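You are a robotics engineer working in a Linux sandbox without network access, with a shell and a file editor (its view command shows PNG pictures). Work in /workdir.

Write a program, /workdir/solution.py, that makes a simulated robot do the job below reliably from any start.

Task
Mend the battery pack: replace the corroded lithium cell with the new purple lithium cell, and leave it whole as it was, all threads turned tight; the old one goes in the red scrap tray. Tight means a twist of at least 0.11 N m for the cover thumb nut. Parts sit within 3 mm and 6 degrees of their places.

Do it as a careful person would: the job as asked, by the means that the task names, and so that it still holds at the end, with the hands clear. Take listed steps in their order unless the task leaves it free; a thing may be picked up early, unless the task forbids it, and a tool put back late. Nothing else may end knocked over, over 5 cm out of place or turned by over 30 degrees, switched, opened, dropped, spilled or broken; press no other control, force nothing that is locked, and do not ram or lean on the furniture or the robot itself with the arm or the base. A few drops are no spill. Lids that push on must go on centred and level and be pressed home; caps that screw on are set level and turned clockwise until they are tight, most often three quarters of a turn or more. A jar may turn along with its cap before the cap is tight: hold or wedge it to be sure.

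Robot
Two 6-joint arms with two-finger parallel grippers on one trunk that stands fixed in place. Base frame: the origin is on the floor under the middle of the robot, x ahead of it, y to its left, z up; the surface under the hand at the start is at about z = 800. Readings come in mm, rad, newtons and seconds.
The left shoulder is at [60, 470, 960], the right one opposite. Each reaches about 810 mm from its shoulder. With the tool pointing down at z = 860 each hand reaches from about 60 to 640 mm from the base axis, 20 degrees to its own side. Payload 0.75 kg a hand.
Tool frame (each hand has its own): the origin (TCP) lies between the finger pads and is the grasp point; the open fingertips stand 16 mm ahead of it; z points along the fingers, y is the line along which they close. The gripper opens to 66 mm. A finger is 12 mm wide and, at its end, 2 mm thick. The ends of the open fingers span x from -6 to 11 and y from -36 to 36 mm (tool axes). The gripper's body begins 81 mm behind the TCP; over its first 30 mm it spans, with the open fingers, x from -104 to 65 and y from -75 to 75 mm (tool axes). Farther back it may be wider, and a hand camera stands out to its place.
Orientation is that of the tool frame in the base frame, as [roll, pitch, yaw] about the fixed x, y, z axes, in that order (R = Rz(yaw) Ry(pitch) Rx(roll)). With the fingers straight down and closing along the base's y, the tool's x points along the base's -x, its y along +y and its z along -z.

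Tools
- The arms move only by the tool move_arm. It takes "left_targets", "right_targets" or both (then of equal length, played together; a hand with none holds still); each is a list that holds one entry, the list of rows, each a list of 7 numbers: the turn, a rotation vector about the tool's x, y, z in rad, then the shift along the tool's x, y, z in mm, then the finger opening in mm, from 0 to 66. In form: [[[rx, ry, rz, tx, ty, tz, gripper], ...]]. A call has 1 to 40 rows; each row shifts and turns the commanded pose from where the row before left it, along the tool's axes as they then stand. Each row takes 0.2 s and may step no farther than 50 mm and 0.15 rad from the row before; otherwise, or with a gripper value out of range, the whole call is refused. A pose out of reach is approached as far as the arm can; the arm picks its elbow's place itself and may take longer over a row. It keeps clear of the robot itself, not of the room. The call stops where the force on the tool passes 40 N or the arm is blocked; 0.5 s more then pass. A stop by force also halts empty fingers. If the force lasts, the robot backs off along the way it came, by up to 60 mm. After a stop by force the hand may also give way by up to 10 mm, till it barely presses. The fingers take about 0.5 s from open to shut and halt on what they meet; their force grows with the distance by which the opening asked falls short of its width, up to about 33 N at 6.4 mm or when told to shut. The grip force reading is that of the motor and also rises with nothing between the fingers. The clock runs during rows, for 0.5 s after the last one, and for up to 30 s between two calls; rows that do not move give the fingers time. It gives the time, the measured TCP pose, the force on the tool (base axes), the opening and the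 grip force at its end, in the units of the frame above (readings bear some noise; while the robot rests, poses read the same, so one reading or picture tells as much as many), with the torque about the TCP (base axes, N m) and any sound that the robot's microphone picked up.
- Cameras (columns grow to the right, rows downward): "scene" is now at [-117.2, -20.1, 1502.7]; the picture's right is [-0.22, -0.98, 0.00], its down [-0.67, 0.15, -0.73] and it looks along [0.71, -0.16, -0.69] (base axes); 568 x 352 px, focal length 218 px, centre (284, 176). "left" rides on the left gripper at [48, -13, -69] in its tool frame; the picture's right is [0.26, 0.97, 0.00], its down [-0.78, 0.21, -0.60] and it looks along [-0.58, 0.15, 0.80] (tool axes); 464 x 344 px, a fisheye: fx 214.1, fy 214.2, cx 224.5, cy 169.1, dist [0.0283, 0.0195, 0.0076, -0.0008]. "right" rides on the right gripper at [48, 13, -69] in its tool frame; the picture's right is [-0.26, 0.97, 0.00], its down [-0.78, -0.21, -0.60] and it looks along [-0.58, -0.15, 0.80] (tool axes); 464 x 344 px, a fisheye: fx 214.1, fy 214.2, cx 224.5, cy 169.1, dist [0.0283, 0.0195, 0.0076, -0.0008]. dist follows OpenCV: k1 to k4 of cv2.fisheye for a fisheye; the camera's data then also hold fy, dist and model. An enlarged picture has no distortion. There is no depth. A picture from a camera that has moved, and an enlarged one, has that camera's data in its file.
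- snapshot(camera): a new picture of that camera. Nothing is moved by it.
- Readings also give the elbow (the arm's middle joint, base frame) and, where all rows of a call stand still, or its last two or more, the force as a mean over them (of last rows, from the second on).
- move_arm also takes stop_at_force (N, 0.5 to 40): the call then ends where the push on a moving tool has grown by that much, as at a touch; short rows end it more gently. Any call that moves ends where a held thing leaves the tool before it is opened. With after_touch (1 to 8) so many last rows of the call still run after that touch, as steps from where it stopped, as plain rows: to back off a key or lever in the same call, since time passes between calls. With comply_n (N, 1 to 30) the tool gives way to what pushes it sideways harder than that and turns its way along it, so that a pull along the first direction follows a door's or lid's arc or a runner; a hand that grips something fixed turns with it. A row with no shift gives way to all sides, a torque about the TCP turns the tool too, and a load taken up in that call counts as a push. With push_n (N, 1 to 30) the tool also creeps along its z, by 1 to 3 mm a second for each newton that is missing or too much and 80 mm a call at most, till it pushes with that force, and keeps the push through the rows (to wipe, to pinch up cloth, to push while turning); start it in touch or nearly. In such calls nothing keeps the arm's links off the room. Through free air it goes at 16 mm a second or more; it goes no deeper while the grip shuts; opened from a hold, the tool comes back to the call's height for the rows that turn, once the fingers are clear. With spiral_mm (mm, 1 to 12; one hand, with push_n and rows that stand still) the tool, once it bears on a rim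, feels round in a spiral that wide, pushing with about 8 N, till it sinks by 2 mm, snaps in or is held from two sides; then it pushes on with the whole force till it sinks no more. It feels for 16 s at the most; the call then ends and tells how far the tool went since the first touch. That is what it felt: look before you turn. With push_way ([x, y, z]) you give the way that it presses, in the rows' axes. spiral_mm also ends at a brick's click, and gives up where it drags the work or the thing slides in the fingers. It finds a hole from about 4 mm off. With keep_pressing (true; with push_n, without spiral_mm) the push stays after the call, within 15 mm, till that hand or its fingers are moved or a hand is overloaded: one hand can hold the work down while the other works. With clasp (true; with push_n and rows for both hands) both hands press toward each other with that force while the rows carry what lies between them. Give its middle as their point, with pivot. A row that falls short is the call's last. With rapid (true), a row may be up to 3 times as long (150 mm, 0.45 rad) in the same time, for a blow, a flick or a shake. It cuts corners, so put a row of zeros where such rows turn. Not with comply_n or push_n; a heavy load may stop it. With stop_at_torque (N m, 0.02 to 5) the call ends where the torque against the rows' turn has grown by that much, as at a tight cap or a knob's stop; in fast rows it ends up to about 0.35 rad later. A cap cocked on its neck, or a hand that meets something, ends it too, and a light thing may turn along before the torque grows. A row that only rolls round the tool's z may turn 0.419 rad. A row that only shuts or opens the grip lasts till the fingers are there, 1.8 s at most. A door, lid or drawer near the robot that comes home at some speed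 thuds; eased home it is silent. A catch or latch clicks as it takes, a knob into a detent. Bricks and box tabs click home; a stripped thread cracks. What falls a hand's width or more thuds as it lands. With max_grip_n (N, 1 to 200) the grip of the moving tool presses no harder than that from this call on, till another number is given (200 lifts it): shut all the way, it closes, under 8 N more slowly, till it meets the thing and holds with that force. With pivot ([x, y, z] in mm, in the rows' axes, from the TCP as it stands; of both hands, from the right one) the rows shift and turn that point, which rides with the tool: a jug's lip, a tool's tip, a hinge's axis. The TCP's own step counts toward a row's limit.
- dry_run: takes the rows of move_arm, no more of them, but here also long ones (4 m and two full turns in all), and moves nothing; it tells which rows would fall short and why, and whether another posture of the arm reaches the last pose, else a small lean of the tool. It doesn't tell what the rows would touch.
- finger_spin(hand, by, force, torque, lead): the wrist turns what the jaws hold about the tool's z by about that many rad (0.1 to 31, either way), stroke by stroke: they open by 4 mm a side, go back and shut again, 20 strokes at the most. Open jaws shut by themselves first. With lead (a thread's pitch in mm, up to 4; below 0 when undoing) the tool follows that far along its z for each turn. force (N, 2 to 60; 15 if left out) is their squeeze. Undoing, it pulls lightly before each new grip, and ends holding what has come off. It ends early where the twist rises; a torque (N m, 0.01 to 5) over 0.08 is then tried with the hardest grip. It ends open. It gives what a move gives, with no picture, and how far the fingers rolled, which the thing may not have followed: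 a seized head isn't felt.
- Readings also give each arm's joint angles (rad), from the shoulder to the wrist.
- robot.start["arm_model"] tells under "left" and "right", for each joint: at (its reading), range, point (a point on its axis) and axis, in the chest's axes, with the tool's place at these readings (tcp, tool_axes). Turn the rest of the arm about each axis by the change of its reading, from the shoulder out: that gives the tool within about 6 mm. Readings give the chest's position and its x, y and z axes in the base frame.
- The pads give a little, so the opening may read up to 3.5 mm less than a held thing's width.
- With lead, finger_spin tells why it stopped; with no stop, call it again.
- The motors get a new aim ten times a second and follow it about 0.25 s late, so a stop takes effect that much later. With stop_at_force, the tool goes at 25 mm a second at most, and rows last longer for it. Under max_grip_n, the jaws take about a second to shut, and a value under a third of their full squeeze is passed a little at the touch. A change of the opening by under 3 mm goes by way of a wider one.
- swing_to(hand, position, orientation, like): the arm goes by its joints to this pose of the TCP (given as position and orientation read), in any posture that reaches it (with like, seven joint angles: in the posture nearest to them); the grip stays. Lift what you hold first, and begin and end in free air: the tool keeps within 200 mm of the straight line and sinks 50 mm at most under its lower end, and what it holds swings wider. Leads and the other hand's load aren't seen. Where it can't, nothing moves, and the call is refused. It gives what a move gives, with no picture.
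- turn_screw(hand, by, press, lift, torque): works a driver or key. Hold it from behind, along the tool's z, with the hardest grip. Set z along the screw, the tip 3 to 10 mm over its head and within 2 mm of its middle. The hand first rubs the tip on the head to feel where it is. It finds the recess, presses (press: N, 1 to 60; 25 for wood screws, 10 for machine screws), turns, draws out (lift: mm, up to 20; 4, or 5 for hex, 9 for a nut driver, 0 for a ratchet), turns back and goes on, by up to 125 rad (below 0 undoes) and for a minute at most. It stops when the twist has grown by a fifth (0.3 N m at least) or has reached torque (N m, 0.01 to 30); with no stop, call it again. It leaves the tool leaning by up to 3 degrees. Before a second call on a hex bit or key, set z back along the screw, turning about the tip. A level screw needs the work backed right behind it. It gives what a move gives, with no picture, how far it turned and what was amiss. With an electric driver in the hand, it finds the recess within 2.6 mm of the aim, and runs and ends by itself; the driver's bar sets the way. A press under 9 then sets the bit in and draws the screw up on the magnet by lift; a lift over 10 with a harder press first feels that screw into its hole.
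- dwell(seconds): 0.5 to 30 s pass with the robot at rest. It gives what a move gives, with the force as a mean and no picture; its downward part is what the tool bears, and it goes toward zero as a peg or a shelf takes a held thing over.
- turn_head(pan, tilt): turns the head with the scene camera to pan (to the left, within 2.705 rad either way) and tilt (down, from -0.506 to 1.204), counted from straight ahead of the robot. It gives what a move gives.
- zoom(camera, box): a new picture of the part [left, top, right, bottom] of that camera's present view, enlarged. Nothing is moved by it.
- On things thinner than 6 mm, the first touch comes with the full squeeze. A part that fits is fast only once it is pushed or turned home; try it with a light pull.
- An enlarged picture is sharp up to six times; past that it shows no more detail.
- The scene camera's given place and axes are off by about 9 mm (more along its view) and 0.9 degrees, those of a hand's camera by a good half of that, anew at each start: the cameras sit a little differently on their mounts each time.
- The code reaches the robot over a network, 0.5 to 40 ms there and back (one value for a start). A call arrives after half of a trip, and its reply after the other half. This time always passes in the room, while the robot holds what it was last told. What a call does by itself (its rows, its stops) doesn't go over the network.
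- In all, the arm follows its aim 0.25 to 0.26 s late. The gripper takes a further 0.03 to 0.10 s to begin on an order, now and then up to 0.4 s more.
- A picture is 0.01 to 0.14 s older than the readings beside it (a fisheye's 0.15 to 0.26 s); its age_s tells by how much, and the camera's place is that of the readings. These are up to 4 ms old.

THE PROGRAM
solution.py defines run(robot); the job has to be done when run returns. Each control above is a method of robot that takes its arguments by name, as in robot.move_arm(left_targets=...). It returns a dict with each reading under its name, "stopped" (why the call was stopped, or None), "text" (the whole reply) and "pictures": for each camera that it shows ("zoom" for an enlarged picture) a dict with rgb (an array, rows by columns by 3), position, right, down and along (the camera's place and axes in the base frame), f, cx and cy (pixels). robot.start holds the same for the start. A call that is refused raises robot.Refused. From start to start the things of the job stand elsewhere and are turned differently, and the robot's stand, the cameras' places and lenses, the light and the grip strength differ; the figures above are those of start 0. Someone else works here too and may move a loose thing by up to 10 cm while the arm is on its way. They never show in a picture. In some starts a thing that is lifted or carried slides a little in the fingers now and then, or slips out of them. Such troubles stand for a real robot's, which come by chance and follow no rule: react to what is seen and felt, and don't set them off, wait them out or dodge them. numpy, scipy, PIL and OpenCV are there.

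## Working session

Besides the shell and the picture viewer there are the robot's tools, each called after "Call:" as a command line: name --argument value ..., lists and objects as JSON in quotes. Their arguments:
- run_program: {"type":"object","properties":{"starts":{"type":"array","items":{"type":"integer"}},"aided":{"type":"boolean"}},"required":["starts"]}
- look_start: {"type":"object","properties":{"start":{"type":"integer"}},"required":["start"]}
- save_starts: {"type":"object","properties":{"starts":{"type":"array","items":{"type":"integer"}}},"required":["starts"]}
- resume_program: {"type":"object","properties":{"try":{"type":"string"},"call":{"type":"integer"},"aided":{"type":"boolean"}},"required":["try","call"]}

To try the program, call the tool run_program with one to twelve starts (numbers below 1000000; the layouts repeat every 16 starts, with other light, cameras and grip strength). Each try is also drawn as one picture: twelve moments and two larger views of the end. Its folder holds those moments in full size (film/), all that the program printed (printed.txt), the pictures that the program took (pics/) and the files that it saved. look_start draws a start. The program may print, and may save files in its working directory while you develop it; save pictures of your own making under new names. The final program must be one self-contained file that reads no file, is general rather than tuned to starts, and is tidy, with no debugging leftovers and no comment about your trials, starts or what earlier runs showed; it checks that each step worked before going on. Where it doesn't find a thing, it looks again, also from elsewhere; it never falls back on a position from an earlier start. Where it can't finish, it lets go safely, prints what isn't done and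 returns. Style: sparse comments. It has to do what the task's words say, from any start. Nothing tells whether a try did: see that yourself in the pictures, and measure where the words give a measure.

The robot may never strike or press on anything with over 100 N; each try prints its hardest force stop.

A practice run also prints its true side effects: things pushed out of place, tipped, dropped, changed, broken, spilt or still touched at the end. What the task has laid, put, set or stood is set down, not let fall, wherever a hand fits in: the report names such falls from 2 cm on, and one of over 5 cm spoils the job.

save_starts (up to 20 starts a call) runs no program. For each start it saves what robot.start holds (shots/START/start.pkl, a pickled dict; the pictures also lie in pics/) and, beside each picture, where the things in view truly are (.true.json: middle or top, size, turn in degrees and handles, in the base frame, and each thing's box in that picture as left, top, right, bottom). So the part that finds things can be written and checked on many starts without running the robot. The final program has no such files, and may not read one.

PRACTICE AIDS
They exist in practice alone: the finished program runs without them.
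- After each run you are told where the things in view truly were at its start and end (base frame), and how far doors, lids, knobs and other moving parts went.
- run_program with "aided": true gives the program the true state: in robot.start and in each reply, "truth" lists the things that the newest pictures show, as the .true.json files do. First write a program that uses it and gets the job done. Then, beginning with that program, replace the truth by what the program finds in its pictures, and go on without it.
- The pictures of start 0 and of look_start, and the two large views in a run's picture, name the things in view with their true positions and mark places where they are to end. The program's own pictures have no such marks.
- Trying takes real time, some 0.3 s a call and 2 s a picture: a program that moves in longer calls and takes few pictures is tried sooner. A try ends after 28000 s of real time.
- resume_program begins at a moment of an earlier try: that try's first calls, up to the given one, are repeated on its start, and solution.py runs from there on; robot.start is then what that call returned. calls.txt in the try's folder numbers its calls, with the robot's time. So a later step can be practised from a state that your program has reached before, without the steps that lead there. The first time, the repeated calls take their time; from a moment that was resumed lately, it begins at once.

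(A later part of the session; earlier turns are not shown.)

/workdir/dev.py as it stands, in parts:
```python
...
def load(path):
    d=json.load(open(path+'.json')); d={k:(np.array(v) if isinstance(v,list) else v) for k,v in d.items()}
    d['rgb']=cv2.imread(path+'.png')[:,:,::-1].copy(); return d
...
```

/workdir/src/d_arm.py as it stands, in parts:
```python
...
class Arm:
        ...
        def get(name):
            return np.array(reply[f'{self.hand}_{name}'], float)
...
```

```bash
cd /workdir && cat src/a_core.py src/b_vision.py
```

```text
"""Replace the corroded cell of the battery pack."""
import cv2
import numpy as np
from scipy.ndimage import map_coordinates
from scipy.optimize import least_squares
from scipy.spatial.transform import Rotation

UP = np.array([0.0, 0.0, 1.0])
JOINTS = [0, 1, 3, 4, 5, 6]


# ---------------------------------------------------------------- geometry

def rot(vector):
    return cv2.Rodrigues(np.asarray(vector, float))[0]


def rotvec(matrix):
    return Rotation.from_matrix(matrix).as_rotvec()


def yawed(angle):
    return rot([0, 0, angle])


def unit(v):
    return v / (np.linalg.norm(v, axis=-1, keepdims=True) + 1e-12)


def wrap(angle, period=2 * np.pi):
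    return (angle + period / 2) % period - period / 2


def at(xy, z):
    return np.array([xy[0], xy[1], z], float)


def gap(a, b):
    return float(np.hypot(a[0] - b[0], a[1] - b[1]))


def heading(angle):
    return np.array([np.cos(angle), np.sin(angle), 0.0])


def fingers_down(yaw):
    """Tool axes with the fingers straight down; the camera trails behind heading(yaw)."""
    return yawed(yaw) @ np.diag([-1.0, 1.0, -1.0])


class Pose:
    def __init__(self, p=(0, 0, 0), R=None):
        self.p = np.array(p, float)
        self.R = np.eye(3) if R is None else np.array(R, float)

    def __call__(self, points):
        return np.asarray(points, float) @ self.R.T + self.p

    def __mul__(self, other):
        return Pose(self(other.p), self.R @ other.R)

    def inv(self):
        return Pose(-self.p @ self.R, self.R.T)

    def moved(self, shift=(0, 0, 0), turn=(0, 0, 0)):
        return Pose(self.p + shift, rot(turn) @ self.R)

    @property
    def yaw(self):
        return float(np.arctan2(self.R[1, 0], self.R[0, 0]))

    @property
    def tilt(self):
        return float(np.arccos(np.clip(self.R[2, 2], -1, 1)))


class Chain:
    """Kinematics of one arm."""

    def __init__(self, start, hand):
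        model = start['arm_model'][hand]
        chest = Pose(start['chest position'], np.array(start['chest axes']).T)
        self.zero = np.array(model['at'])[JOINTS]
        self.range = np.array(model['range'])[JOINTS]
        self.points = chest(np.array(model['point'])[JOINTS])
        self.axes = unit(np.array(model['axis'])[JOINTS] @ chest.R.T)
        self.tool = chest * Pose(model['tcp'], rot(rotvec(np.array(model['tool_axes']).T)))
        self.shoulder = self.points[1]

    def forward(self, q):
        link, axes, points = Pose(), [], []
        for point, axis, angle in zip(self.points, self.axes, q - self.zero):
            axes.append(link.R @ axis)
            points.append(link(point))
            turn = rot(axis * angle)
            link = link * Pose(point - turn @ point, turn)
        tool, axes = link * self.tool, np.array(axes)
        return tool, np.vstack([np.cross(axes, tool.p - np.array(points)).T, axes.T])

    def inverse(self, pose, q):
        """Joint angles for the pose, followed up from q; None where there are none."""
        for _ in range(80):
            tool, jac = self.forward(q)
            x, y, z = tool.R.T
            twist = np.arctan2(y @ pose.R[:, 0], x @ pose.R[:, 0])
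            error = np.r_[(pose.p - tool.p) / 300, np.cross(z, pose.R[:, 2]) + twist * z]
            if np.abs(error).max() < 1e-5:
                return q
            jac[:3] /= 300
            step = np.linalg.solve(jac.T @ jac + 1e-5 * np.eye(6), jac.T @ error)
            q = q + step * min(1.0, 0.3 / np.abs(step[:5]).max(initial=1e-9))
            q[2] = max(q[2], 0.22)
        return None


def solve(residuals, x, spread, soft, rounds=3):
    """Robust Gauss-Newton steps; x is expected within 'spread' of zero."""
    for _ in range(rounds):
        r = residuals(x)
        jac = np.array([residuals(x + 1e-4 * step) - r for step in np.diag(spread)]).T * 1e4
        weighted = jac.T / (soft ** 2 + r ** 2)
        x = x - spread * np.linalg.solve(weighted @ jac + np.eye(len(x)), weighted @ r + x / spread)
    return x


# ---------------------------------------------------------------- pictures

class View:
    """A picture with its lens; 'eye' is the camera's pose in the base frame."""

    def __init__(self, picture):
        self.rgb = np.asarray(picture['rgb'], np.float32)
        self.focal = np.array([picture['f'], picture.get('fy', picture['f'])], float)
        self.centre = np.array([picture['cx'], picture['cy']], float) - 0.3
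        self.dist = picture['dist'] if picture.get('model') == 'fisheye' else None
        axes = np.array([picture[k] for k in ('right', 'down', 'along')], float).T
        self.eye = Pose(picture['position'], rot(rotvec(axes)))
        self.hidden = np.zeros(self.rgb.shape[:2], np.uint8)
        self.layers = {}

    def lens(self, local):
        x, y, z = np.moveaxis(local, -1, 0)
        if self.dist is None:
            scale = 1 / np.maximum(z, 1.0)
        else:
            radius = np.hypot(x, y) + 1e-9
            angle = np.minimum(np.arctan2(radius, z), 1.6)
            scale = angle * np.polyval([*self.dist[::-1], 1], angle ** 2) / radius
        return self.centre + self.focal * np.stack([x * scale, y * scale], -1)

    def pixels(self, points):
        return self.lens((points - self.eye.p) @ self.eye.R)

    def rays(self, pixels):
        xy = (np.asarray(pixels, float) - self.centre) / self.focal
        if self.dist is None:
            depth = np.ones(xy.shape[:-1])
        else:
            radius = np.linalg.norm(xy, axis=-1) + 1e-9
            angle = radius.copy()
            for _ in range(8):
                angle = radius / np.polyval([*self.dist[::-1], 1], angle ** 2)
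            depth = radius / np.tan(angle)
        return unit(np.concatenate([xy, depth[..., None]], -1)) @ self.eye.R.T

    def on_plane(self, pixels, z):
        rays = self.rays(pixels)
        return self.eye.p + rays * ((z - self.eye.p[2]) / np.minimum(rays[..., 2:], -1e-3))

    def inside(self, pixels, margin=1):
        size = np.array(self.rgb.shape[1::-1])
        return ((pixels >= margin) & (pixels <= size - 1 - margin)).all(-1)

    def layer(self, name):
        if name not in self.layers:
            smooth = cv2.GaussianBlur(self.rgb, (0, 0), 0.7)
            self.layers[name] = LAYERS[name](*np.moveaxis(smooth, -1, 0)).astype(np.float32)
        return self.layers[name]

    def shadow(self, shapes, margin=0):
        """Mask of what these convex shapes (base frame) cover in the picture."""
        mask = np.zeros_like(self.hidden)
        for corners in shapes:
            pixels = np.clip(outline(self, self.eye, corners, 10)[1], -9000, 9000)
            cv2.fillPoly(mask, [np.round(pixels * 4).astype(np.int32)], 1, shift=2)
        return cv2.dilate(mask, np.ones((2 * margin + 1,) * 2, np.uint8))


LAYERS = {
    'orange': lambda r, g, b: r - b,
    'dark': lambda r, g, b: -r,
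    'hole': lambda r, g, b: b - (r + g) / 2,
}


def sample(image, pixels, order=1):
    return map_coordinates(image, [pixels[..., 1], pixels[..., 0]], order=order, mode='nearest')


def outline(view, eye, corners, spacing=6.0):
    """Points on the outline of a convex shape as seen from 'eye', their pixels and outward normals."""
    local = (corners - eye.p) @ eye.R
    towards = unit(unit(local).mean(0))
    side = unit(np.cross([0, 1, 0.01], towards))
    flat = local @ np.array([side, np.cross(towards, side)]).T / np.maximum(local @ towards, 1e-3)[:, None]
    first = cv2.convexHull((flat * 1000).astype(np.float32), returnPoints=False).ravel()
    second = np.roll(first, -1)
    seen = view.lens(local)
    lengths = np.clip(np.linalg.norm(seen[second] - seen[first], axis=1), 1e-6, 1500)
    ends = np.cumsum(lengths)
    count = max(16, ends[-1] // spacing)
    marks = np.arange(0.5, count) * ends[-1] / count
    edge = np.searchsorted(ends, marks)
    runs = (local[second] - local[first])[edge]
    mixed = local[second][edge] - runs * ((ends[edge] - marks) / lengths[edge])[:, None]
    pixels = view.lens(mixed)
    along = unit(view.lens(mixed + unit(runs) * 0.1) - pixels)
    return eye(mixed), pixels, np.stack([along[:, 1], -along[:, 0]], -1)


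def find_edges(view, layer, pixels, normals, reach, contrast):
    """Along each normal, the place where the layer falls most steeply."""
    steps = np.arange(-reach - 2, reach + 2.01, 0.5)
    values = sample(view.layer(layer), pixels[:, None] + steps[None, :, None] * normals[:, None])
    fall = values[:, :-8] - values[:, 8:]
    best = fall.argmax(1)
    rows = np.arange(len(best))[:, None]
    window = best[:, None] + np.arange(8)
    slope = np.maximum(values[rows, window] - values[rows, window + 1], 0) ** 2
    shift = (slope * (steps[window] + 0.25)).sum(1) / (slope.sum(1) + 1e-9)
    return pixels + shift[:, None] * normals, fall.max(1) > contrast


class Part:
    """A convex shape whose outline shows in one layer, save where 'screens' hide it."""

    def __init__(self, corners, layer, contrast, screens=(), keep=None, reach=99, spacing=6.0):
        self.corners, self.layer, self.contrast = corners, layer, contrast
        self.screens, self.keep, self.reach, self.spacing = screens, keep, reach, spacing


class Trace:
    """The edges found in a view near the outline of a body at this pose."""

    def __init__(self, view, parts, pose, reach, hidden=True):
        self.view, self.expected = view, 0
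        rows = []
        for part in parts:
            points, pixels, normals = outline(view, pose.inv() * view.eye, part.corners, part.spacing)
            mask = view.shadow([pose(s) for s in part.screens], 2) | view.hidden * hidden
            found, good = find_edges(view, part.layer, pixels, normals, min(reach, part.reach), part.contrast)
            due = view.inside(pixels, 2) & (sample(mask, pixels, 0) == 0)
            if part.keep:
                due &= part.keep(points)
            self.expected += due.sum()
            good &= due & view.inside(found, 2) & (sample(mask, found, 0) == 0)
            rows.append(np.hstack([points, found, normals])[good])
        self.points, self.found, self.normals = np.hsplit(np.vstack(rows), [3, 5])

    def misses(self, eye):
        """Distances in pixels from the edges, for a camera at 'eye' in the body's frame."""
        return ((self.view.lens((self.points - eye.p) @ eye.R) - self.found) * self.normals).sum(1)


def fit(views, parts, pose, spread, reaches=(20, 10, 5, 3)):
    """The pose at which the outlines match best, and the share of them that do.

    'spread' is how far off the given pose may be: x, y, z and the turns about them."""
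    x, spread = np.zeros(6), np.array(spread, float)

    def misses(x):
        back = pose.moved(x[:3], x[3:]).inv()
        return np.concatenate([t.misses(back * t.view.eye) for t in traces])

    for reach in reaches:
        traces = [Trace(view, parts, pose.moved(x[:3], x[3:]), reach) for view in views]
        x = solve(misses, x, spread, reach / 4)
    share = (np.abs(misses(x)) < 1.5).sum() / max(12, sum(t.expected for t in traces))
    return pose.moved(x[:3], x[3:]), share


def moments(view, mask, z):
    """Middle, direction and area of a patch of the picture, laid on the plane at height z."""
    pixels = np.argwhere(mask)[:, ::-1]
    pixels = pixels[::max(1, len(pixels) // 3000)]
    xy = view.on_plane(pixels, z)[:, :2]
    scatter = np.cov(xy.T)
    return xy.mean(0), np.arctan2(2 * scatter[0, 1], scatter[0, 0] - scatter[1, 1]) / 2


def overlay(view, mask, corners, pose, turn=True):
    """Slides a shape over the bench till it covers the patch; gives the pose and the overlap."""
    seen = (mask > 0) & (view.hidden == 0)
    z = pose(corners)[:, 2].mean()
    if seen.sum() < 10:
        return pose, 0.0
    middle, angle = moments(view, seen, z)
    for _ in range(8):
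        drawn = (view.shadow([pose(corners)]) > 0) & (view.hidden == 0)
        if drawn.sum() < 10:
            pose = pose.moved(at(middle - pose.p[:2], 0))
            continue
        place, slant = moments(view, drawn, z)
        pose = pose.moved(at(middle - place, 0), UP * wrap(angle - slant, np.pi) * turn)
    drawn = (view.shadow([pose(corners)]) > 0) & (view.hidden == 0)
    return pose, (drawn & seen).sum() / (drawn | seen).sum()
```

```bash
cd /workdir && cat src/c_shapes.py src/d_arm.py src/e_find.py
```

```text
# ---------------------------------------------------------------- the things, in mm

def rounded_box(length, width, low, high, radius, domed=True):
    corners = []
    for sx, sy in ((1, 1), (-1, 1), (-1, -1), (1, -1)):
        middle = np.array([sx * (length / 2 - radius), sy * (width / 2 - radius), 0])
        for angle in np.linspace(0, np.pi / 2, 4):
            out = heading(angle) * [sx, sy, 0] * radius
            corners.append(middle + out + UP * low)
            for rise in np.linspace(0, np.pi / 2, 5) if domed else [0]:
                corners.append(middle + out * np.cos(rise) + UP * (high - radius * (domed - np.sin(rise))))
    return np.unique(np.round(corners, 4), axis=0)


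def drum(x, radius, *heights):
    return np.array([heading(a) * radius + [x, 0, z] for a in np.arange(32) * np.pi / 16 for z in heights])


def finger(side, opening, length=30):
    y = opening / 2 + 0.1
    tip = [[x, y + t, TIP] for x in (8.39, -1.24) for t in (0, 1.62)]
    back = TIP - length
    root = [[8.39 + 0.2 * length, y, back], [-1.24 - 0.35 * length, y, back],
            [8.39 + 0.2 * length, y + 1.62 + 0.43 * length, back],
            [-1.24 - 0.2 * length, y + 1.62 + 0.43 * length, back]]
    return np.array(tip + root) * [1, side, 1]


TIP = 16.0
STUD = 47.0
COVER_TOP = 89.0
COVER = rounded_box(122, 45.9, 43, COVER_TOP, 2.08)
BASE = rounded_box(121.6, 45.3, 1.95, 43, 1.24, False)
NUT_ROOM = [drum(x, 10, COVER_TOP, 110) for x in (STUD, -STUD)]
COVER_PARTS = [Part(COVER, 'orange', 30, NUT_ROOM)]
PACK_PARTS = COVER_PARTS + [Part(BASE, 'dark', 15, [COVER], lambda p: p[:, 2] < 38, reach=5)]


# ---------------------------------------------------------------- the arms

class Failed(Exception):
    pass


class Arm:
    """One arm. Poses and joint angles are true ones: the readings with the calibration applied."""

    SLACK = np.array([3, 15, 5, 4, 5, 3]) * 1e-3
    SAG = np.array([0, 42, 24, 0, 0, 0]) * 1e-6
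    GIVE = np.array([0, 7.5, 4.3, 0, 0, 0]) * 1e-6
    ROLL = 2.9

    def __init__(self, robot, hand):
        self.robot, self.hand = robot, hand
        self.side = 1 if hand == 'left' else -1
        self.chain = Chain(robot.start, hand)
        self.offsets, self.trim = np.zeros(6), np.zeros(6)
        self.take(robot.start)
        self.aim, self.asked = self.reading, 66.0
        self.wide = View(robot.start['pictures'][hand])
        self.mount = self.reading.inv() * self.wide.eye

    def take(self, reply):
        def get(name):
            return np.array(reply[f'{self.hand}_{name}'], float)
        self.reading = Pose(get('position'), Rotation.from_euler('xyz', get('orientation')).as_matrix())
        rough = get('joint angles')[JOINTS]
        fine = self.chain.inverse(self.reading, rough)
        self.read = rough if fine is None else fine
        self.opening, self.force, self.torque = float(get('opening')), get('ft_force'), get('wrist_torque')
        self.stopped = reply.get('stopped')

    @property
    def q(self):
        return self.read + self.offsets

    @property
    def pose(self):
        return self.chain.forward(self.q)[0]

    def joints(self, pose, roll=None):
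        """Joint angles for a pose. With 'roll', the wrist takes that angle instead."""
        q = self.chain.inverse(pose, self.q)
        if q is None:
            raise Failed('a place is out of reach')
        q[5] = (wrap(q[5] - self.offsets[5]) if roll is None else roll) + self.offsets[5]
        return q

    def order(self, q, way=0.0, push=0.0):
        """The pose to command so that soft, sticking joints going this way end at q."""
        lever = self.chain.forward(q)[1][2]
        lead = self.SLACK * way + (self.SAG - self.GIVE * push) * lever
        return self.chain.forward(q - self.offsets + self.trim + lead)[0]

    def send(self, rows, **options):
        self.take(self.robot.move_arm(**{self.hand + '_targets': [rows]}, **options))
        if self.stopped:
            self.aim = self.reading

    def follow(self, orders, **options):
        rows = []
        for order in orders:
            step = self.aim.inv() * order
            turn = rotvec(step.R)
            count = int(max(np.linalg.norm(step.p) / 45, np.linalg.norm(turn) / 0.145)) + 1
            for k in range(count):
                shift = rot(turn * k / count).T @ step.p / count
                rows.append([*map(float, turn / count), *map(float, shift), self.asked])
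            self.aim = order
        for first in range(0, len(rows), 40):
            self.send(rows[first:first + 40], **options)
            if self.stopped:
                break

    def glide(self, goal, step=25.0, **options):
        """Goes in a straight line to a pose or to joint angles."""
        start = self.q
        if isinstance(goal, Pose):
            goal = self.joints(goal)
        a, b = (self.chain.forward(np.r_[q[:5], 0])[0] for q in (start, goal))
        turn = rotvec(b.R @ a.R.T)
        whole = np.linalg.norm(turn) + abs(goal[5] - start[5])
        count = int(max(np.linalg.norm(b.p - a.p) / step, whole / 0.13)) + 1
        path = [start]
        for share in np.linspace(0, 1, count + 1)[1:]:
            q = self.chain.inverse(a.moved((b.p - a.p) * share, turn * share), np.r_[path[-1][:5], 0])
            q = start + (goal - start) * share if q is None else q
            path.append(np.r_[q[:5], start[5] + (goal[5] - start[5]) * share])
        ways = np.clip(np.diff(path, axis=0) * count / 0.004, -1, 1)
        self.follow([self.order(q, way) for q, way in zip(path[1:], ways)], **options)

    def lift(self, by, **options):
        self.glide(self.joints(self.pose.moved(UP * by), self.read[5]), **options)

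    def swing(self, order):
        angles = Rotation.from_matrix(order.R).as_euler('xyz')
        try:
            self.take(self.robot.swing_to(hand=self.hand, position=order.p.tolist(), orientation=angles.tolist(),
                                          like=np.insert(self.read, 2, 0).tolist()))
            self.aim = self.reading if self.stopped else order
        except self.robot.Refused as refusal:
            print('REFUSED', refusal)
            self.follow([order])

    def settle(self, goal, tolerance=0.5, tries=6):
        """Comes down on a pose, all joints from one side, till it is met; gives the miss."""
        q = self.joints(goal) if isinstance(goal, Pose) else goal
        goal, jac = self.chain.forward(q)
        back = np.linalg.solve(jac, np.r_[UP * 8, np.zeros(3)])
        back[[0, 3, 5]] = 0.005, -0.012 * np.sign(jac[:2, 0] @ jac[:2, 3]), 0.01
        way = -np.sign(back)
        for attempt in range(tries):
            self.swing(self.order(q + back - way * 0.004, -way))
            self.swing(self.order(q, way))
            miss = goal.p - self.pose.p
            self.trim += np.clip(q - self.q, -0.02, 0.02) * (0.9 if attempt == 0 else 0.6)
            if np.hypot(*miss[:2]) < tolerance and abs(miss[2]) < 1 + tolerance:
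                break
        return miss

    def roll(self, by, step=0.41, **options):
        """Turns the wrist alone; positive is clockwise seen from above."""
        count = int(abs(by) / step) + 1
        self.aim = self.aim * Pose(R=yawed(by))
        self.send([[0, 0, float(by / count), 0, 0, 0, self.asked]] * count + self.pause(3), **options)

    def pause(self, count):
        return [[0, 0, 0, 0, 0, 0, self.asked]] * count

    def roll_to(self, angle, **options):
        self.roll((self.read[5] - angle) * self.side, **options)

    def jaws(self, opening, **options):
        self.asked = float(opening)
        self.send(self.pause(1), **options)
        return self.opening

    def look(self, points=None, margin=14):
        """A picture from the hand's camera, enlarged round these points if any are given."""
        for _ in range(4):
            before = self.read
            self.send(self.pause(1))
            if np.abs(self.read - before).max() < 0.004:
                break
        self.wide.eye = self.pose * self.mount
        picture = None
        if points is not None:
            size = np.array(self.wide.rgb.shape[1::-1])
            pixels = np.clip(self.wide.pixels(points), 0, size)
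            box = np.r_[np.maximum(pixels.min(0) - margin, 0), np.minimum(pixels.max(0) + margin, size)]
            if (box[2:] - box[:2]).max() < 300:
                picture = self.robot.zoom(camera=self.hand, box=box.astype(int).tolist())['pictures']['zoom']
        view = View(picture or self.robot.snapshot(camera=self.hand)['pictures'][self.hand])
        view.read, view.opening = self.read, self.opening
        self.place_view(view)
        return view

    def place_view(self, view):
        view.tool = self.chain.forward(view.read + self.offsets)[0]
        view.eye = view.tool * self.mount
        view.hidden = view.shadow([view.tool(finger(side, view.opening, 55)) for side in (1, -1)], 4)

    def calibrate(self, views, pack):
        """Finds the joints' offsets and the camera's mount from views of the shut pack; gives its pose."""
        spread = np.r_[0.02, 0.02, 0.02, 0.06, 0.06, 0.08, [5.0] * 3, [0.01] * 3, 30, 30, 1, 0.2]
        mount, x = self.mount, np.zeros(16)

        def unpack(x):
            return x[:6], mount.moved(x[6:9], x[9:12]), pack.moved(x[12:15], UP * x[15])

        def misses(x):
            offsets, camera, pose = unpack(x)
            back = pose.inv()
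            return np.concatenate([t.misses(back * self.chain.forward(t.view.read + offsets)[0] * camera)
                                   for t in on_pack] + [t.misses(camera) for t in on_fingers])

        for reach in (40, 25, 12, 6, 3):
            on_pack, on_fingers = [], []
            for view in views:
                pose, parts = unpack(x)[2], PACK_PARTS if reach < 10 else COVER_PARTS
                if reach == 40:
                    pose = overlay(view, biggest(orange(view)), COVER, pose)[0]
                on_pack.append(Trace(view, parts, pose, min(reach, 25)))
                tips = [Part(finger(side, view.opening), 'dark', 30, keep=lambda p: p[:, 2] > -8) for side in (1, -1)]
                on_fingers.append(Trace(view, tips, view.tool, reach, hidden=False))
            if reach == 40:
                x = solve(misses, x, spread, 40)
            x = solve(misses, x, spread, reach / 4)
            self.offsets, self.mount, pose = unpack(x)
            for view in views:
                self.place_view(view)
        self.last_fit = x, misses(x), on_pack, on_fingers
        return pose, (np.abs(misses(x)) < 1).sum() / sum(t.expected for t in on_pack + on_fingers)


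# ---------------------------------------------------------------- colours

def hsv(view):
    if 'hsv' not in view.layers:
        view.layers['hsv'] = np.moveaxis(cv2.cvtColor(cv2.GaussianBlur(view.rgb, (0, 0), 0.7), cv2.COLOR_RGB2HSV), -1, 0)
    return view.layers['hsv']


def orange(view):
    hue, saturation, value = hsv(view)
    return (hue > 18) & (hue < 48) & (saturation > 0.55) & (value > 50)


def biggest(mask):
    count, labels, stats, _ = cv2.connectedComponentsWithStats(cv2.morphologyEx(mask.astype(np.uint8), cv2.MORPH_CLOSE, np.ones((31, 31))))
    return mask & (labels == 1 + stats[1:, 4].argmax()) if count > 1 else mask
```

```bash
cd /workdir && cat d1.py d2.py d3.py
```

```text
def stance(arm,xy,z,back=0):
    out=unit(at(xy,0)-at(arm.chain.shoulder,0)); return Pose(at(xy,z)-out*back,fingers_down(np.arctan2(out[1],out[0])))
def survey(arm,pack):
    views=[]; box=pack(np.vstack([COVER,BASE]))
    for back,z,rolls in ((15,975,(2.4,0.8,-0.8,-2.4)),(60,950,(-1.0,1.0))):
        arm.glide(arm.joints(stance(arm,pack.p,z,back),arm.read[5]))
        for r in rolls:
            arm.roll_to(r)
            views.append(arm.look(np.vstack([box,arm.pose([[0,s*arm.opening/2,z] for s in(1,-1) for z in (0,TIP)])])))
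    return views
def run(robot):
    robot=Spy(robot)
    T={t['name']:t for t in robot.start['truth']}['battery case']
    pack=Pose(at(T['centre'],800)+[7,-6,0],yawed(np.radians(T['yaw']+3)))
    arms={h:Arm(robot,h) for h in('left','right')}
    arm=min(arms.values(),key=lambda a:gap(a.chain.shoulder,pack.p)); other=arms['left' if arm.hand=='right' else 'right']
    other.glide(Pose([250,other.side*380,1050],fingers_down(0)))
    arm.swing(arm.order(arm.q)); arm.asked=45.
    views=survey(arm,pack); t0=time.time()
    pack,share=arm.calibrate(views,pack)
    log('cal',robot.t,time.time()-t0,P(pack),share,np.degrees(arm.offsets),arm.last_fit[0][6:9],T['centre'],T['yaw'])
    for k,v in enumerate(views): sketch(v,'cal%d'%k,[pack(COVER),pack(BASE)],[arm.last_fit[2][k],arm.last_fit[3][k]])

    spots=[pack([25,-70,0]),pack([-25,-70,0])]
    for side,spot in zip((1,-1),spots):
        arm.asked=28.
        nut=lambda: pack([side*STUD,0,COVER_TOP+TIP+2])
        q=arm.joints(stance(arm,nut(),nut()[2]+25),arm.read[5]); arm.glide(q); arm.roll_to(-2.85*arm.side)
        for k in range(9):
            v=arm.look(pack(drum(side*STUD,30,COVER_TOP,100)))
            pack,share=fit([v],COVER_PARTS,pack,[5,5,.05,.0005,.0005,.1],(20,10,5,3)); sketch(v,'s%d_%d'%(side,k),[pack(COVER),pack(BASE),pack(drum(side*STUD,9,COVER_TOP+k*.68,100+k*.68))])
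            miss=nut()-arm.pose.p; log(k,robot.t,'pack',P(pack),round(share,2),'miss',miss,robot.things('nut','cover'))
            if np.hypot(*miss[:2])>0.8 or abs(miss[2])>1.5:
                log('   settle',arm.settle(arm.joints(stance(arm,nut(),nut()[2]),-2.85*arm.side)),arm.trim*1000,robot.t)
            arm.follow([arm.order(arm.q)]); p0=arm.pose.p
            op=arm.jaws(0); arm.roll_to(2.85*arm.side); log('   op',op,arm.opening,arm.pose.p-p0,arm.read[5])
            if k<8: arm.jaws(28); arm.roll_to(-2.85*arm.side)
        arm.lift(25); v=arm.look(pack(drum(side*STUD,30,COVER_TOP,110))); log(arm.opening,robot.things('nut','cover'))
        arm.glide(arm.joints(stance(arm,spot,935),arm.read[5])); arm.roll_to(0); arm.glide(arm.joints(stance(arm,spot,818),0)); log('down',arm.pose.p); arm.jaws(30); arm.lift(130)
    c=pack([0,0,0]); yaw=pack.yaw
    grasp=lambda z,c=c: min((arm.joints(Pose(at(c,z),fingers_down(yaw+a))) for a in (0,np.pi)),key=lambda q:abs(q[5]))
    arm.asked=66.; arm.glide(grasp(950)); v=arm.look(pack(COVER)); pack,share=fit([v],COVER_PARTS,pack,[5,5,.05,.0005,.0005,.1]); c=pack.p; yaw=pack.yaw; log('cover',P(pack),share)
    arm.glide(grasp(930,c)); log(arm.settle(grasp(880,c))); log(arm.jaws(0)); arm.lift(75,step=8); arm.look(); log(robot.things('nut','cover','case'))
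    spot=c+[0,150,0]; arm.glide(grasp(955,spot)); arm.glide(grasp(836,spot),step=15); arm.jaws(66); arm.lift(130); data=[]
    for back,z,rolls in ((15,975,(2.4,0.8,-0.8,-2.4)),(60,930,(-1.0,0,1.0)),(0,925,(-2.4,-0.8,0.8,2.4))):
        arm.glide(arm.joints(stance(arm,pack.p,z,back),arm.read[5]))
        for r in rolls:
            arm.roll_to(r); data.append(arm.look(pack(np.vstack([COVER,BASE])),4))
    log(robot.truth)
    pickle.dump(([{k:(x if k not in('eye','tool') else (x.p,x.R)) for k,x in v.__dict__.items() if k!='layers'} for v in data],(pack.p,pack.R),robot.truth),open('inside.pkl','wb'))
MOUNT=Pose([52.8129735995287, -10.830255452922813, -77.65343888674568],rot([-0.5359618933005851, -0.42264315639631855, 1.269025066771057]))
PACK=Pose([310.1873031522198, 156.82361192466502, 799.2837600010528],rot([0.00012988796277352136, 0.0012091857830021364, -1.3714075254978528]))
LAYERS['blue']=lambda r,g,b:b-r
def stance(arm,xy,z,back=0):
    out=unit(at(xy,0)-at(arm.chain.shoulder,0)); return Pose(at(xy,z)-out*back,fingers_down(np.arctan2(out[1],out[0])))
def pk(data): return [{k:(x if k not in('eye','tool') else (x.p,x.R)) for k,x in v.__dict__.items() if k!='layers'} for v in data]
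def run(robot):
    robot=Spy(robot); log(list(robot.start.keys()))
    r=robot.dwell(seconds=0.5); st=dict(robot.start); st.update(r); st['pictures']=robot.snapshot(camera='left')['pictures']; robot.start=st
    arm=Arm(robot,'left'); arm.offsets=np.radians([-0.17,-0.38,0.62,2.6,0.71,-0.65]); arm.mount=MOUNT; pack=PACK
    arm.swing(arm.order(arm.q)); c=pack.p; yaw=pack.yaw
    grasp=lambda z,c=c: min((arm.joints(Pose(at(c,z),fingers_down(yaw+a))) for a in (0,np.pi)),key=lambda q:abs(q[5]))
    arm.asked=32.; arm.glide(grasp(930)); log(arm.settle(grasp(893))); held=[arm.look(pack(COVER))]; log(arm.jaws(0)); arm.lift(40,step=6); held.append(arm.look(arm.pose(COVER-[0,0,65]))); log(robot.things('board','case'))
    spot=c+[90,60,0]; arm.glide(grasp(935,spot)); arm.glide(grasp(818,spot),step=15); log(arm.pose.p); arm.jaws(40); arm.lift(130); arm.asked=66.; data=[]
    for back,z,rolls in ((15,975,(2.4,0.8,-0.8,-2.4)),(90,910,(-0.5,0,0.5)),(0,915,(-2.4,-0.8,0.8,2.4))):
        arm.glide(arm.joints(stance(arm,pack.p,max(z,925),back),arm.read[5]))
        for r in rolls:
            arm.roll_to(r); data.append(arm.look(pack(np.vstack([COVER,BASE])),4))
    log(robot.truth)
    pickle.dump((pk(data),(pack.p,pack.R),robot.truth,pk(held)),open('inside.pkl','wb'))
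def stance(arm,xy,z,back=0):
    out=unit(at(xy,0)-at(arm.chain.shoulder,0)); return Pose(at(xy,z)-out*back,fingers_down(np.arctan2(out[1],out[0])))
def survey(arm,pack):
    views=[]; box=pack(np.vstack([COVER,BASE]))
    for back,z,rolls in ((15,975,(2.4,0.8,-0.8,-2.4)),(60,950,(-1.0,1.0))):
        arm.glide(arm.joints(stance(arm,pack.p,z,back),arm.read[5]))
        for r in rolls:
            arm.roll_to(r)
            views.append(arm.look(np.vstack([box,arm.pose([[0,s*arm.opening/2,z] for s in(1,-1) for z in (0,TIP)])])))
    return views
def run(robot):
    robot=Spy(robot)
    T={t['name']:t for t in robot.start['truth']}['battery case']
    pack=Pose(at(T['centre'],800)+[7,-6,0],yawed(np.radians(T['yaw']+3)))
    arms={h:Arm(robot,h) for h in('left','right')}
    arm=min(arms.values(),key=lambda a:gap(a.chain.shoulder,pack.p)); other=arms['left' if arm.hand=='right' else 'right']
    other.glide(Pose([250,other.side*380,1050],fingers_down(0)))
    arm.swing(arm.order(arm.q)); arm.asked=45.
    views=survey(arm,pack); t0=time.time()
    pack,share=arm.calibrate(views,pack)
    log('cal',robot.t,time.time()-t0,P(pack),share,np.degrees(arm.offsets),arm.last_fit[0][6:9],T['centre'],T['yaw'])
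    for k,v in enumerate(views): sketch(v,'cal%d'%k,[pack(COVER),pack(BASE)],[arm.last_fit[2][k],arm.last_fit[3][k]])


    arm.asked=28.; side=1 if gap(pack([47,0,0]),arm.chain.shoulder)<gap(pack([-47,0,0]),arm.chain.shoulder) else -1
    nut=lambda: pack([side*STUD,0,COVER_TOP+TIP+2.5])
    q=arm.joints(stance(arm,nut(),nut()[2]+25),arm.read[5]); arm.glide(q); arm.roll_to(0)
    v=arm.look(pack(drum(side*STUD,30,COVER_TOP,100))); pack,share=fit([v],COVER_PARTS,pack,[5,5,.05,.0005,.0005,.1],(20,10,5,3))
    arm.settle(arm.joints(stance(arm,nut(),nut()[2]),0)); arm.follow([arm.order(arm.q)]); arm.jaws(0)
    def steps(tag,by,n,every=4):
        out=[]; q0=arm.read[5]
        for k in range(n):
            arm.roll(by); out.append('%.2f/%.0f'%(arm.torque[2],(arm.read[5]-q0)*-arm.side*1000-by*(k+1)*1000))
            if k%every==every-1:
                robot.snapshot(camera=arm.hand); out.append(str([t[2] for t in robot.things('cover')]))
        log(tag,robot.t,' '.join(out),arm.opening,arm.pose.p,arm.force)
    robot.snapshot(camera=arm.hand); log(robot.things('cover'))
    steps('loosen',-0.03,12)
    steps('loosen',-0.3,4)
    steps('tighten free',0.1,20)
    steps('loosen',-0.3,4)
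    arm.follow([arm.order(arm.q,0,14)]); log('pressed',arm.pose.p,arm.force)
    steps('tighten pressed',0.08,32)
    steps('loosen pressed',-0.02,16)
    arm.follow([arm.order(arm.q)]); arm.jaws(28); arm.lift(30)
```

```bash
cd /workdir && cat runs/017_start12/log.txt; echo; cat runs/017_start10/log.txt; echo; ls runs/017_start12 runs/016_start12; cat runs/017_start12/printed.txt | tail -20; python3 -c "
import json
d=json.load(open('shots/0/pics/000_scene.true.json')) if False else None
import glob
print(glob.glob('shots/0/*')+glob.glob('shots/0/pics/*'))
"
```

```text
cal 23.8 0.9144797325134277 [313.45 156.44 800.23] yaw -95.59 tilt 0.00 0.8220904373610082 [-0.15 -0.38  0.42  2.37  1.   -0.12] [ 4.13  2.42 -7.77] [322.0, 161.0, 849.0] -95.0
[('ery cover', [322.0, 161.0, 866.0], -95.0, 0), ('thumb nut', [326.0, 208.0, 895.0], -95.0, 0), ('thumb nut', [318.0, 114.0, 895.0], -95.0, 0)]
loosen 47.1 -0.06/16 -0.02/4 -0.07/16 -0.07/13 [-95.0, -89.0, -95.0] -0.09/18 -0.06/15 0.00/-1 -0.06/15 [-95.0, -83.0, -95.0] -0.09/11 -0.05/14 -0.07/8 -0.05/15 [-95.0, -76.0, -95.0] 16.7 [317.33 203.36 906.97] [-1.5  0.6  0. ]
loosen 52.4 -0.06/-8 -0.07/-1 -0.05/-3 -0.06/-6 [-95.0, -7.0, -95.0] 16.7 [317.33 203.07 907.17] [-1.6  0.5 -0.3]
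tighten free 78.7 -0.01/-8 0.06/-13 0.04/-11 0.02/-8 [-96.0, -29.0, -96.0] 0.01/-6 0.03/-10 0.01/-11 0.00/-7 [-96.0, -52.0, -96.0] -0.02/-6 0.06/-19 -0.01/-13 0.02/-8 [-96.0, -75.0, -96.0] 0.03/-12 0.03/-9 -0.01/-11 0.03/-15 [-96.0, -97.0, -96.0] 0.04/-11 0.07/-17 0.07/-17 0.08/-13 [-100.0, -120.0, -100.0] 16.7 [319.33 204.52 907.46] [0.7 0.1 0.4]
loosen 83.9 -0.03/19 -0.08/22 -0.09/16 -0.08/18 [-98.0, -69.0, -98.0] 15.7 [318.03 203.84 907.48] [ 0.4 -1.  -0.5]
pressed [317.22 204.31 906.81] [-2.3  3.7 19.9]
tighten pressed 126.7 0.00/-0 0.01/-2 0.03/3 0.01/1 [-98.0, -88.0, -98.0] 0.06/-2 0.04/1 0.14/-9 0.09/-6 [-98.0, -106.0, -98.0] 0.16/-8 0.15/-10 0.14/-15 0.12/-13 [-98.0, -123.0, -98.0] 0.23/-20 0.26/-29 0.26/-25 0.32/-27 [-98.0, -138.0, -98.0] 0.32/-29 0.36/-37 0.36/-42 0.30/-30 [-99.0, -150.0, -99.0] 0.12/-13 0.11/-11 0.18/-11 0.19/-19 [-100.0, -167.0, -100.0] 0.22/-19 0.25/-22 0.22/-23 0.25/-27 [-103.0, 175.0, -103.0] 0.20/-21 0.21/-25 0.21/-27 0.28/-23 [-108.0, 157.0, -108.0] 16.2 [318.92 206.76 904.83] [ 0.   1.7 19. ]
loosen pressed 147.7 0.10/22 -0.09/38 -0.13/46 -0.20/52 [-108.0, 157.0, -108.0] -0.10/41 -0.18/50 -0.19/46 -0.16/41 [-108.0, 157.0, -108.0] -0.16/45 -0.14/48 -0.12/37 -0.17/50 [-108.0, 158.0, -108.0] -0.25/53 -0.15/39 -0.21/52 -0.17/42 [-108.0, 161.0, -108.0] 15.7 [317.5  205.25 904.61] [ 0.8  1.1 18.6]

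cal 24.8 1.0796332359313965 [ 436.42 -109.06  799.89] yaw -87.06 tilt 0.00 0.7730547550432276 [-0.28 -0.39  0.42  5.05 -0.58 -1.42] [ 0.24 -0.65 -0.21] [444.0, -121.0, 849.0] -89.0
[('ery cover', [444.0, -121.0, 865.0], -88.0, 0), ('thumb nut', [446.0, -168.0, 894.0], -88.0, 0)]
loosen 50.7 -0.08/13 -0.11/8 -0.04/8 -0.02/7 [-88.0, -82.0] -0.02/7 -0.06/3 0.02/5 -0.02/1 [-88.0, -75.0] -0.02/3 0.00/4 0.00/4 -0.05/1 [-88.0, -68.0] 16.7 [ 438.93 -157.41  906.97] [-2.2 -0.1  0.4]
loosen 56.1 -0.06/6 -0.04/-1 0.02/3 -0.05/6 [-88.0, 1.0] 16.7 [ 439.74 -157.51  907.15] [3.7 2.  0.7]
tighten free 83.3 0.00/-9 0.04/-17 0.04/-15 0.02/-13 [-88.0, -88.0, -19.0] 0.00/-10 0.03/-9 0.04/-12 0.03/-13 [-88.0, -88.0, -42.0] 0.05/-16 0.02/-15 0.03/-17 -0.02/-15 [-88.0, -64.0] 0.01/-16 0.02/-15 0.01/-17 0.07/-14 [-88.0, -87.0] 0.10/-19 0.08/-20 0.03/-16 0.10/-20 [-89.0, -89.0, -101.0] 15.6 [ 437.   -156.42  907.2 ] [-0.7 -1.3 -0.3]
loosen 88.7 -0.05/17 -0.07/24 -0.06/15 -0.06/22 [-64.0, -33.0] 15.6 [ 437.89 -156.43  907.26] [0.9 1.3 0.6]
pressed [ 438.1  -156.73  907.15] [ 1.5  0.3 21.7]
tighten pressed 132.9 -0.02/-2 0.00/-2 0.07/-3 0.01/1 [-64.0, -49.0] -0.01/4 -0.01/-3 0.02/-3 -0.03/-9 [-64.0, -65.0] 0.06/-8 0.04/-8 0.04/-6 0.01/-2 [-64.0, -64.0, -82.0] 0.02/-5 -0.01/-5 0.08/-13 0.03/-11 [-64.0, -64.0, -100.0] 0.08/-12 0.12/-12 0.28/-28 0.24/-25 [-64.0, -64.0, -117.0] 0.19/-22 0.19/-21 0.10/-17 0.13/-21 [-64.0, -64.0, -135.0] 0.21/-20 0.11/-19 0.15/-22 0.17/-22 [-65.0, -65.0, -153.0] 0.16/-22 0.13/-25 0.21/-29 0.19/-28 [-65.0, -65.0, -170.0] 15.6 [ 436.78 -153.65  904.55] [ 2.5  2.9 19.2]
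loosen pressed 154.6 -0.01/22 -0.16/38 -0.19/45 -0.21/48 [-65.0, -65.0, -170.0] -0.17/49 -0.26/53 -0.22/49 -0.28/57 [-64.0, -64.0, -168.0] -0.20/48 -0.24/49 -0.18/51 -0.26/55 [-64.0, -64.0, -164.0] -0.23/48 -0.24/53 -0.23/45 -0.17/45 [-63.0, -63.0, -160.0] 15.6 [ 436.92 -154.72  904.69] [-1.  0. 17.]

runs/016_start12:
calls.txt
film
film.png
inside.pkl
log.txt
pics
printed.txt
solution.py

runs/017_start12:
cal0.png
cal1.png
cal2.png
cal3.png
cal4.png
cal5.png
calls.txt
film
film.png
log.txt
pics
printed.txt
solution.py
['shots/0/start.pkl', 'shots/0/pics', 'shots/0/pics/000_scene.png', 'shots/0/pics/000_left.json', 'shots/0/pics/000_left.png', 'shots/0/pics/000_scene.json', 'shots/0/pics/000_scene.true.json', 'shots/0/pics/000_right.true.json', 'shots/0/pics/000_right.png', 'shots/0/pics/000_left.true.json', 'shots/0/pics/000_right.json']
```

View /workdir/start0/pics/000_scene.png

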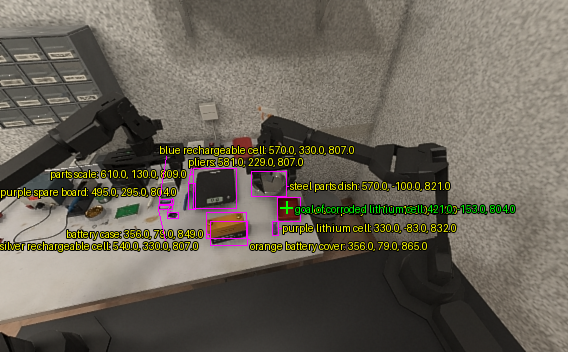

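```bash
cd /workdir && cat shots/0/pics/000_scene.true.json | python3 -c "
import json,sys
d=json.load(sys.stdin)
for t in (d if isinstance(d,list) else d.get('things',d)): print(t)
"; cat tab2.py; python3 tab2.py; cat gfit.py; ls pics | tail -30; ls runs/016_start12/pics | tail -20
```

```text
{'name': 'battery case', 'centre': [356.0, 79.0, 849.0], 'size': [122.0, 46.0, 98.0], 'yaw': -86.0, 'tilt': 0, 'foot_top_z': [800.0, 898.0], 'box': [210, 221, 247, 245]}
{'name': 'purple lithium cell', 'centre': [330.0, -83.0, 832.0], 'size': [18.0, 18.0, 65.0], 'yaw': 130.0, 'tilt': 0, 'foot_top_z': [800.0, 865.0], 'box': [272, 221, 278, 235]}
{'name': 'orange battery cover', 'centre': [356.0, 79.0, 865.0], 'size': [122.0, 46.0, 47.0], 'yaw': -86.0, 'tilt': 0, 'foot_top_z': [842.0, 889.0], 'box': [206, 212, 246, 238]}
{'name': 'cover thumb nut', 'centre': [353.0, 125.0, 894.0], 'size': [18.0, 18.0, 11.0], 'yaw': -86.0, 'tilt': 0, 'foot_top_z': [889.0, 900.0]}
{'name': 'cover thumb nut', 'centre': [360.0, 32.0, 894.0], 'size': [18.0, 18.0, 11.0], 'yaw': -86.0, 'tilt': 0, 'foot_top_z': [889.0, 900.0]}
{'name': 'red scrap tray', 'top': [421.0, -153.0, 804.0], 'size': [94.0, 79.0], 'yaw': -9.0}
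{'name': 'red scrap tray', 'centre': [421.0, -153.0, 812.0], 'size': [100.0, 85.0, 25.0], 'yaw': -9.0, 'tilt': 0, 'foot_top_z': [800.0, 825.0], 'box': [277, 197, 300, 221]}
{'name': 'steel parts dish', 'centre': [570.0, -100.0, 821.0], 'size': [150.0, 146.0, 42.0], 'yaw': -90.0, 'tilt': 0, 'foot_top_z': [800.0, 842.0], 'box': [251, 171, 286, 196]}
{'name': 'parts scale tare button', 'centre': [524.0, 75.0, 819.0], 'handles': [[524.0, 75.0, 821.0]], 'moves': 'slides', 'axis': [0.0, 0.0, -1.0], 'now': -0.0, 'shut_open': [0.0, 2.0]}
{'name': 'purple spare board', 'centre': [495.0, 295.0, 804.0], 'size': [36.0, 22.0, 9.0], 'yaw': -113.0, 'tilt': 0, 'foot_top_z': [800.0, 809.0], 'box': [167, 212, 178, 218]}
{'name': 'parts scale', 'centre': [610.0, 130.0, 809.0], 'size': [170.0, 220.0, 18.0], 'yaw': -90.0, 'tilt': 0, 'foot_top_z': [800.0, 818.0], 'box': [193, 168, 236, 208]}
{'name': 'pliers', 'centre': [581.0, 229.0, 807.0], 'size': [147.0, 34.0, 13.0], 'yaw': 2.0, 'tilt': 1, 'foot_top_z': [799.0, 814.0], 'handles': [[546.0, 234.0, 806.0]], 'box': [188, 183, 195, 209]}
{'name': 'silver rechargeable cell', 'centre': [540.0, 330.0, 807.0], 'size': [14.0, 14.0, 50.0], 'yaw': 169.0, 'tilt': 90, 'foot_top_z': [800.0, 813.0], 'box': [158, 205, 172, 209]}
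{'name': 'blue rechargeable cell', 'centre': [570.0, 330.0, 807.0], 'size': [14.0, 14.0, 50.0], 'yaw': 174.0, 'tilt': 90, 'foot_top_z': [800.0, 813.0], 'box': [159, 199, 173, 204]}
import json,pickle,sys,numpy as np
def layout(s):
    T={}
    for c in ['scene','left','right']:
        for t in json.load(open(f'shots/{s}/pics/000_{c}.true.json'))['things']:
            if 'centre' in t: T[t['name']]=t
    return T
if __name__=='__main__':
  for s in range(16):
    T=layout(s); c=np.array(T['battery case']['centre'][:2]); y=np.radians(T['battery case']['yaw']); u=np.array([np.cos(y),np.sin(y)])*47
    pts=dict(n1=c-u,c=c,n2=c+u,cell=np.array(T['purple lithium cell']['centre'][:2]))
    if 'red scrap tray' in T: pts['tray']=np.array(T['red scrap tray']['centre'][:2])
    print(s,c,' '.join(f"{k} {np.linalg.norm(p-[60,470]):.0f}/{np.linalg.norm(p-[60,-470]):.0f}" for k,p in pts.items()), ' cell-case %.0f'%np.linalg.norm(pts['cell']-c), T.get('steel parts dish',{}).get('centre'))
0 [356.  79.] n1 452/664 c 490/624 n2 530/585 cell 615/472 tray 720/480  cell-case 164 [570.0, -100.0, 821.0]
1 [414.  64.] n1 492/652 c 539/641 n2 586/633 cell 682/621 tray 639/535  cell-case 143 None
2 [417. 147.] n1 479/760 c 481/713 n2 489/666 cell 578/645 tray 639/535  cell-case 108 [670.0, 0.0, 821.0]
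3 [480. 101.] n1 519/737 c 559/709 n2 600/683 cell 650/618 tray 608/496  cell-case 123 [620.0, -50.0, 821.0]
4 [419. -77.] n1 620/572 c 654/532 n2 690/494 cell 724/441 tray 682/394  cell-case 103 [570.0, -100.0, 821.0]
5 [410.  46.] n1 538/670 c 550/624 n2 566/577 cell 749/472 tray 617/460  cell-case 227 [570.0, -100.0, 821.0]
6 [291.  28.] n1 454/588 c 499/549 n2 544/511 cell 670/485 tray 629/424  cell-case 173 [570.0, -100.0, 821.0]
7 [289.  10.] n1 469/571 c 514/532 n2 559/494 cell 661/552 tray 781/430  cell-case 172 [570.0, -200.0, 821.0]
8 [369.  48.] n1 498/649 c 523/603 n2 551/557 cell 571/668 tray 682/394  cell-case 94 [570.0, -100.0, 821.0]
9 [318.  51.] n1 445/607 c 492/581 n2 539/559 cell 605/537 tray 688/441  cell-case 113 [570.0, -100.0, 821.0]
10 [ 444. -121.] n1 665/551 c 705/519 n2 745/489 cell 617/466 tray 714/353  cell-case 124 [570.0, -200.0, 821.0]
11 [300. 198.] n1 323/751 c 363/710 n2 404/670 cell 446/585  cell-case 126 None
12 [322. 161.] n1 374/728 c 405/683 n2 439/639 cell 533/646 tray 621/457  cell-case 128 [570.0, -100.0, 821.0]
13 [447. 150.] n1 455/743 c 502/731 n2 549/722 cell 686/600 tray 621/522  cell-case 215 [620.0, -100.0, 821.0]
14 [429.  -8.] n1 566/628 c 604/591 n2 643/556 cell 657/449 tray 752/471  cell-case 142 [620.0, -150.0, 821.0]
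15 [362. -10.] n1 524/554 c 567/550 n2 611/551 cell 708/530 tray 686/446  cell-case 142 [570.0, -150.0, 821.0]
import pickle,glob
exec(''.join(open(f).read() for f in sorted(glob.glob('src/[a-e]_*.py'))))
np.set_printoptions(precision=2, suppress=True, linewidth=200)
LAYERS.update(blue=lambda r,g,b:b-r, purple=lambda r,g,b:(r+b)/2-g, unblue=lambda r,g,b:r-b, light=lambda r,g,b:g)
def mk(d):
    v=View.__new__(View); v.__dict__.update(d); v.eye=Pose(*d['eye']); v.tool=Pose(*d['tool']); v.layers={}; return v
def hulldist(view,eye,C,f):
    px=view.lens((C-eye.p)@eye.R); H=px[cv2.convexHull(px.astype(np.float32),returnPoints=False).ravel()]
    e=np.roll(H,-1,0)-H; k=np.linalg.norm(e,axis=1)>1e-4; H=H[k]; e=unit(e[k]); n=np.c_[e[:,1],-e[:,0]]
    return ((f[:,None]-H[None])*n[None]).sum(2).max(1)
def geofit(views,pose,model,G,S,reaches=(8,5,3,2,2),out='pics/a.png',show=None):
    keys=list(G); nv=len(views); SP=np.r_[[S[k] for k in keys],3,3,.2,.03,np.tile([.2,.2,.2,.0007,.0007,.0007],nv)]; x=np.zeros(len(SP)); n=len(keys)
    def un(x): return {k:G[k]+x[i] for i,k in enumerate(keys)},pose.moved(x[n:n+3],UP*x[n+3])
    def eye(x,i): e=x[n+4+6*i:][:6]; return views[i].eye.moved(e[:3],e[3:])
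    cache={}
    def res(x,split=False):
        g,p=un(x); key=x[:n].tobytes()
        if key not in cache: cache[key]=model(g)
        parts=cache[key]; R={k:[] for k in parts}
        for i,v in enumerate(views):
            kk=(i,x[:n+4].tobytes(),x[n+4+6*i:][:6].tobytes())
            if kk not in memo: memo[kk]={k:hulldist(v,p.inv()*eye(x,i),P.corners,F[i][k]) for k,P in parts.items()}
            for k in parts: R[k].append(memo[kk][k])
        R={k:np.concatenate(r) for k,r in R.items()}
        return R if split else np.concatenate(list(R.values()))
    for reach in reaches:
        g,p=un(x); F=[]; memo={}
        for i,v in enumerate(views):
            e0=v.eye; v.eye=eye(x,i); F.append({k:Trace(v,[P],p,reach).found for k,P in model(g).items()}); v.eye=e0
        x=solve(res,x,SP,reach/4,2)
    g,p=un(x); print({k:round(float(a),2) for k,a in g.items()},p.p,np.degrees(p.yaw)); print({k:(len(r),round(float(np.median(np.abs(r))),2)) for k,r in res(x,True).items() if len(r)})
    ims=[]
    for i in show or range(nv):
        v=views[i]; im=cv2.resize(v.rgb.astype(np.uint8),None,fx=1.5,fy=1.5)
        for k,P in model(g).items():
            for q in outline(v,p.inv()*eye(x,i),P.corners,3)[1]: cv2.circle(im,tuple(np.round(q*1.5+.25).astype(int)),0,(0,255,255),-1)
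            for q in F[i][k]: cv2.circle(im,tuple(np.round(q*1.5+.25).astype(int)),1,(255,0,0),-1)
        ims.append(im)
    cv2.imwrite(out,np.hstack(ims)[:,:,::-1]); return g,p
def slab(L,W,z0,z1): return np.array([[x*L/2,y*W/2,z] for x in(1,-1) for y in(1,-1) for z in(z0,z1)])
if __name__=='__main__':
    V,pack,_,held=pickle.load(open('runs/016_start12/inside.pkl','rb')); V=[mk(d) for d in V]; pack=Pose(*pack)
    def m1(g):
        cells=[drum(g[k],g['cr'],42,g['ct']) for k in('c1','c2','c3')]; studs=[drum(s*47,3,42,99) for s in(1,-1)]
        return dict(base=Part(rounded_box(g['L'],g['W'],g['z0'],g['z1'],g['r']),'dark',15,cells+studs),
          c1=Part(cells[0],'purple',15,cells[1:]+studs,lambda p:p[:,2]>50,spacing=3),c3=Part(cells[2],'purple',15,cells[:2]+studs,lambda p:p[:,2]>50,spacing=3),
          t2=Part(drum(g['c2'],g['br'],g['bt']),'orange',15,studs,spacing=3),
          **{'s%d'%s:Part(np.vstack([drum(s*g['sx'],g['sr'],60,g['sz']),drum(s*g['sx'],g['tr'],g['tz'])]),'light',25,keep=lambda p:p[:,2]>92,spacing=2,reach=3) for s in(1,-1)})
    G=dict(L=122,W=46,z0=1.5,z1=42,r=1.5,c1=24,c2=0,c3=-24,cr=9,ct=70,br=5,bt=70,sx=47,sr=2,sz=96,tr=1,tz=98)
    geofit(V,pack,m1,G,{k:1. for k in G},show=[1,3,5])
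    V,pack,_=pickle.load(open('runs/015_start12/inside.pkl','rb')); V=[mk(d) for d in V]; pack=Pose(*pack)
    def m2(g):
        studs=[drum(s*47,3,76,99) for s in(1,-1)]; can=slab(g['cL'],g['cW'],g['z1'],g['cz'])
        return dict(base=Part(rounded_box(122,46,1.5,42,1.5),'dark',15,[slab(110,34,42,76)]+studs),board=Part(slab(g['L'],g['W'],g['z0'],g['z1']),'blue',25,studs+[can]),
           can=Part(slab(g['cL'],g['cW'],g['cz'],g['cz']),'light',25,spacing=3))
    G=dict(L=108,W=32,z0=73,z1=74.6,cL=26,cW=16,cz=85)
    geofit(V,pack,m2,G,{k:2. for k in G},show=[1,3,5],out='pics/b.png')
    cv2.imwrite('pics/a.png',np.vstack([cv2.imread('pics/a.png'),cv2.imread('pics/b.png')]))
a.png
b.png
m0.png
m1.png
o_000_right.png
o_001_zoom.png
o_003_left.png
o_004_zoom.png
o_012_left.png
o_013_zoom.png
330_zoom.json
330_zoom.png
334_zoom.json
334_zoom.png
337_zoom.json
337_zoom.png
341_zoom.json
341_zoom.png
344_zoom.json
344_zoom.png
347_zoom.json
347_zoom.png
351_zoom.json
351_zoom.png
355_zoom.json
355_zoom.png
358_zoom.json
358_zoom.png
361_zoom.json
361_zoom.png
```

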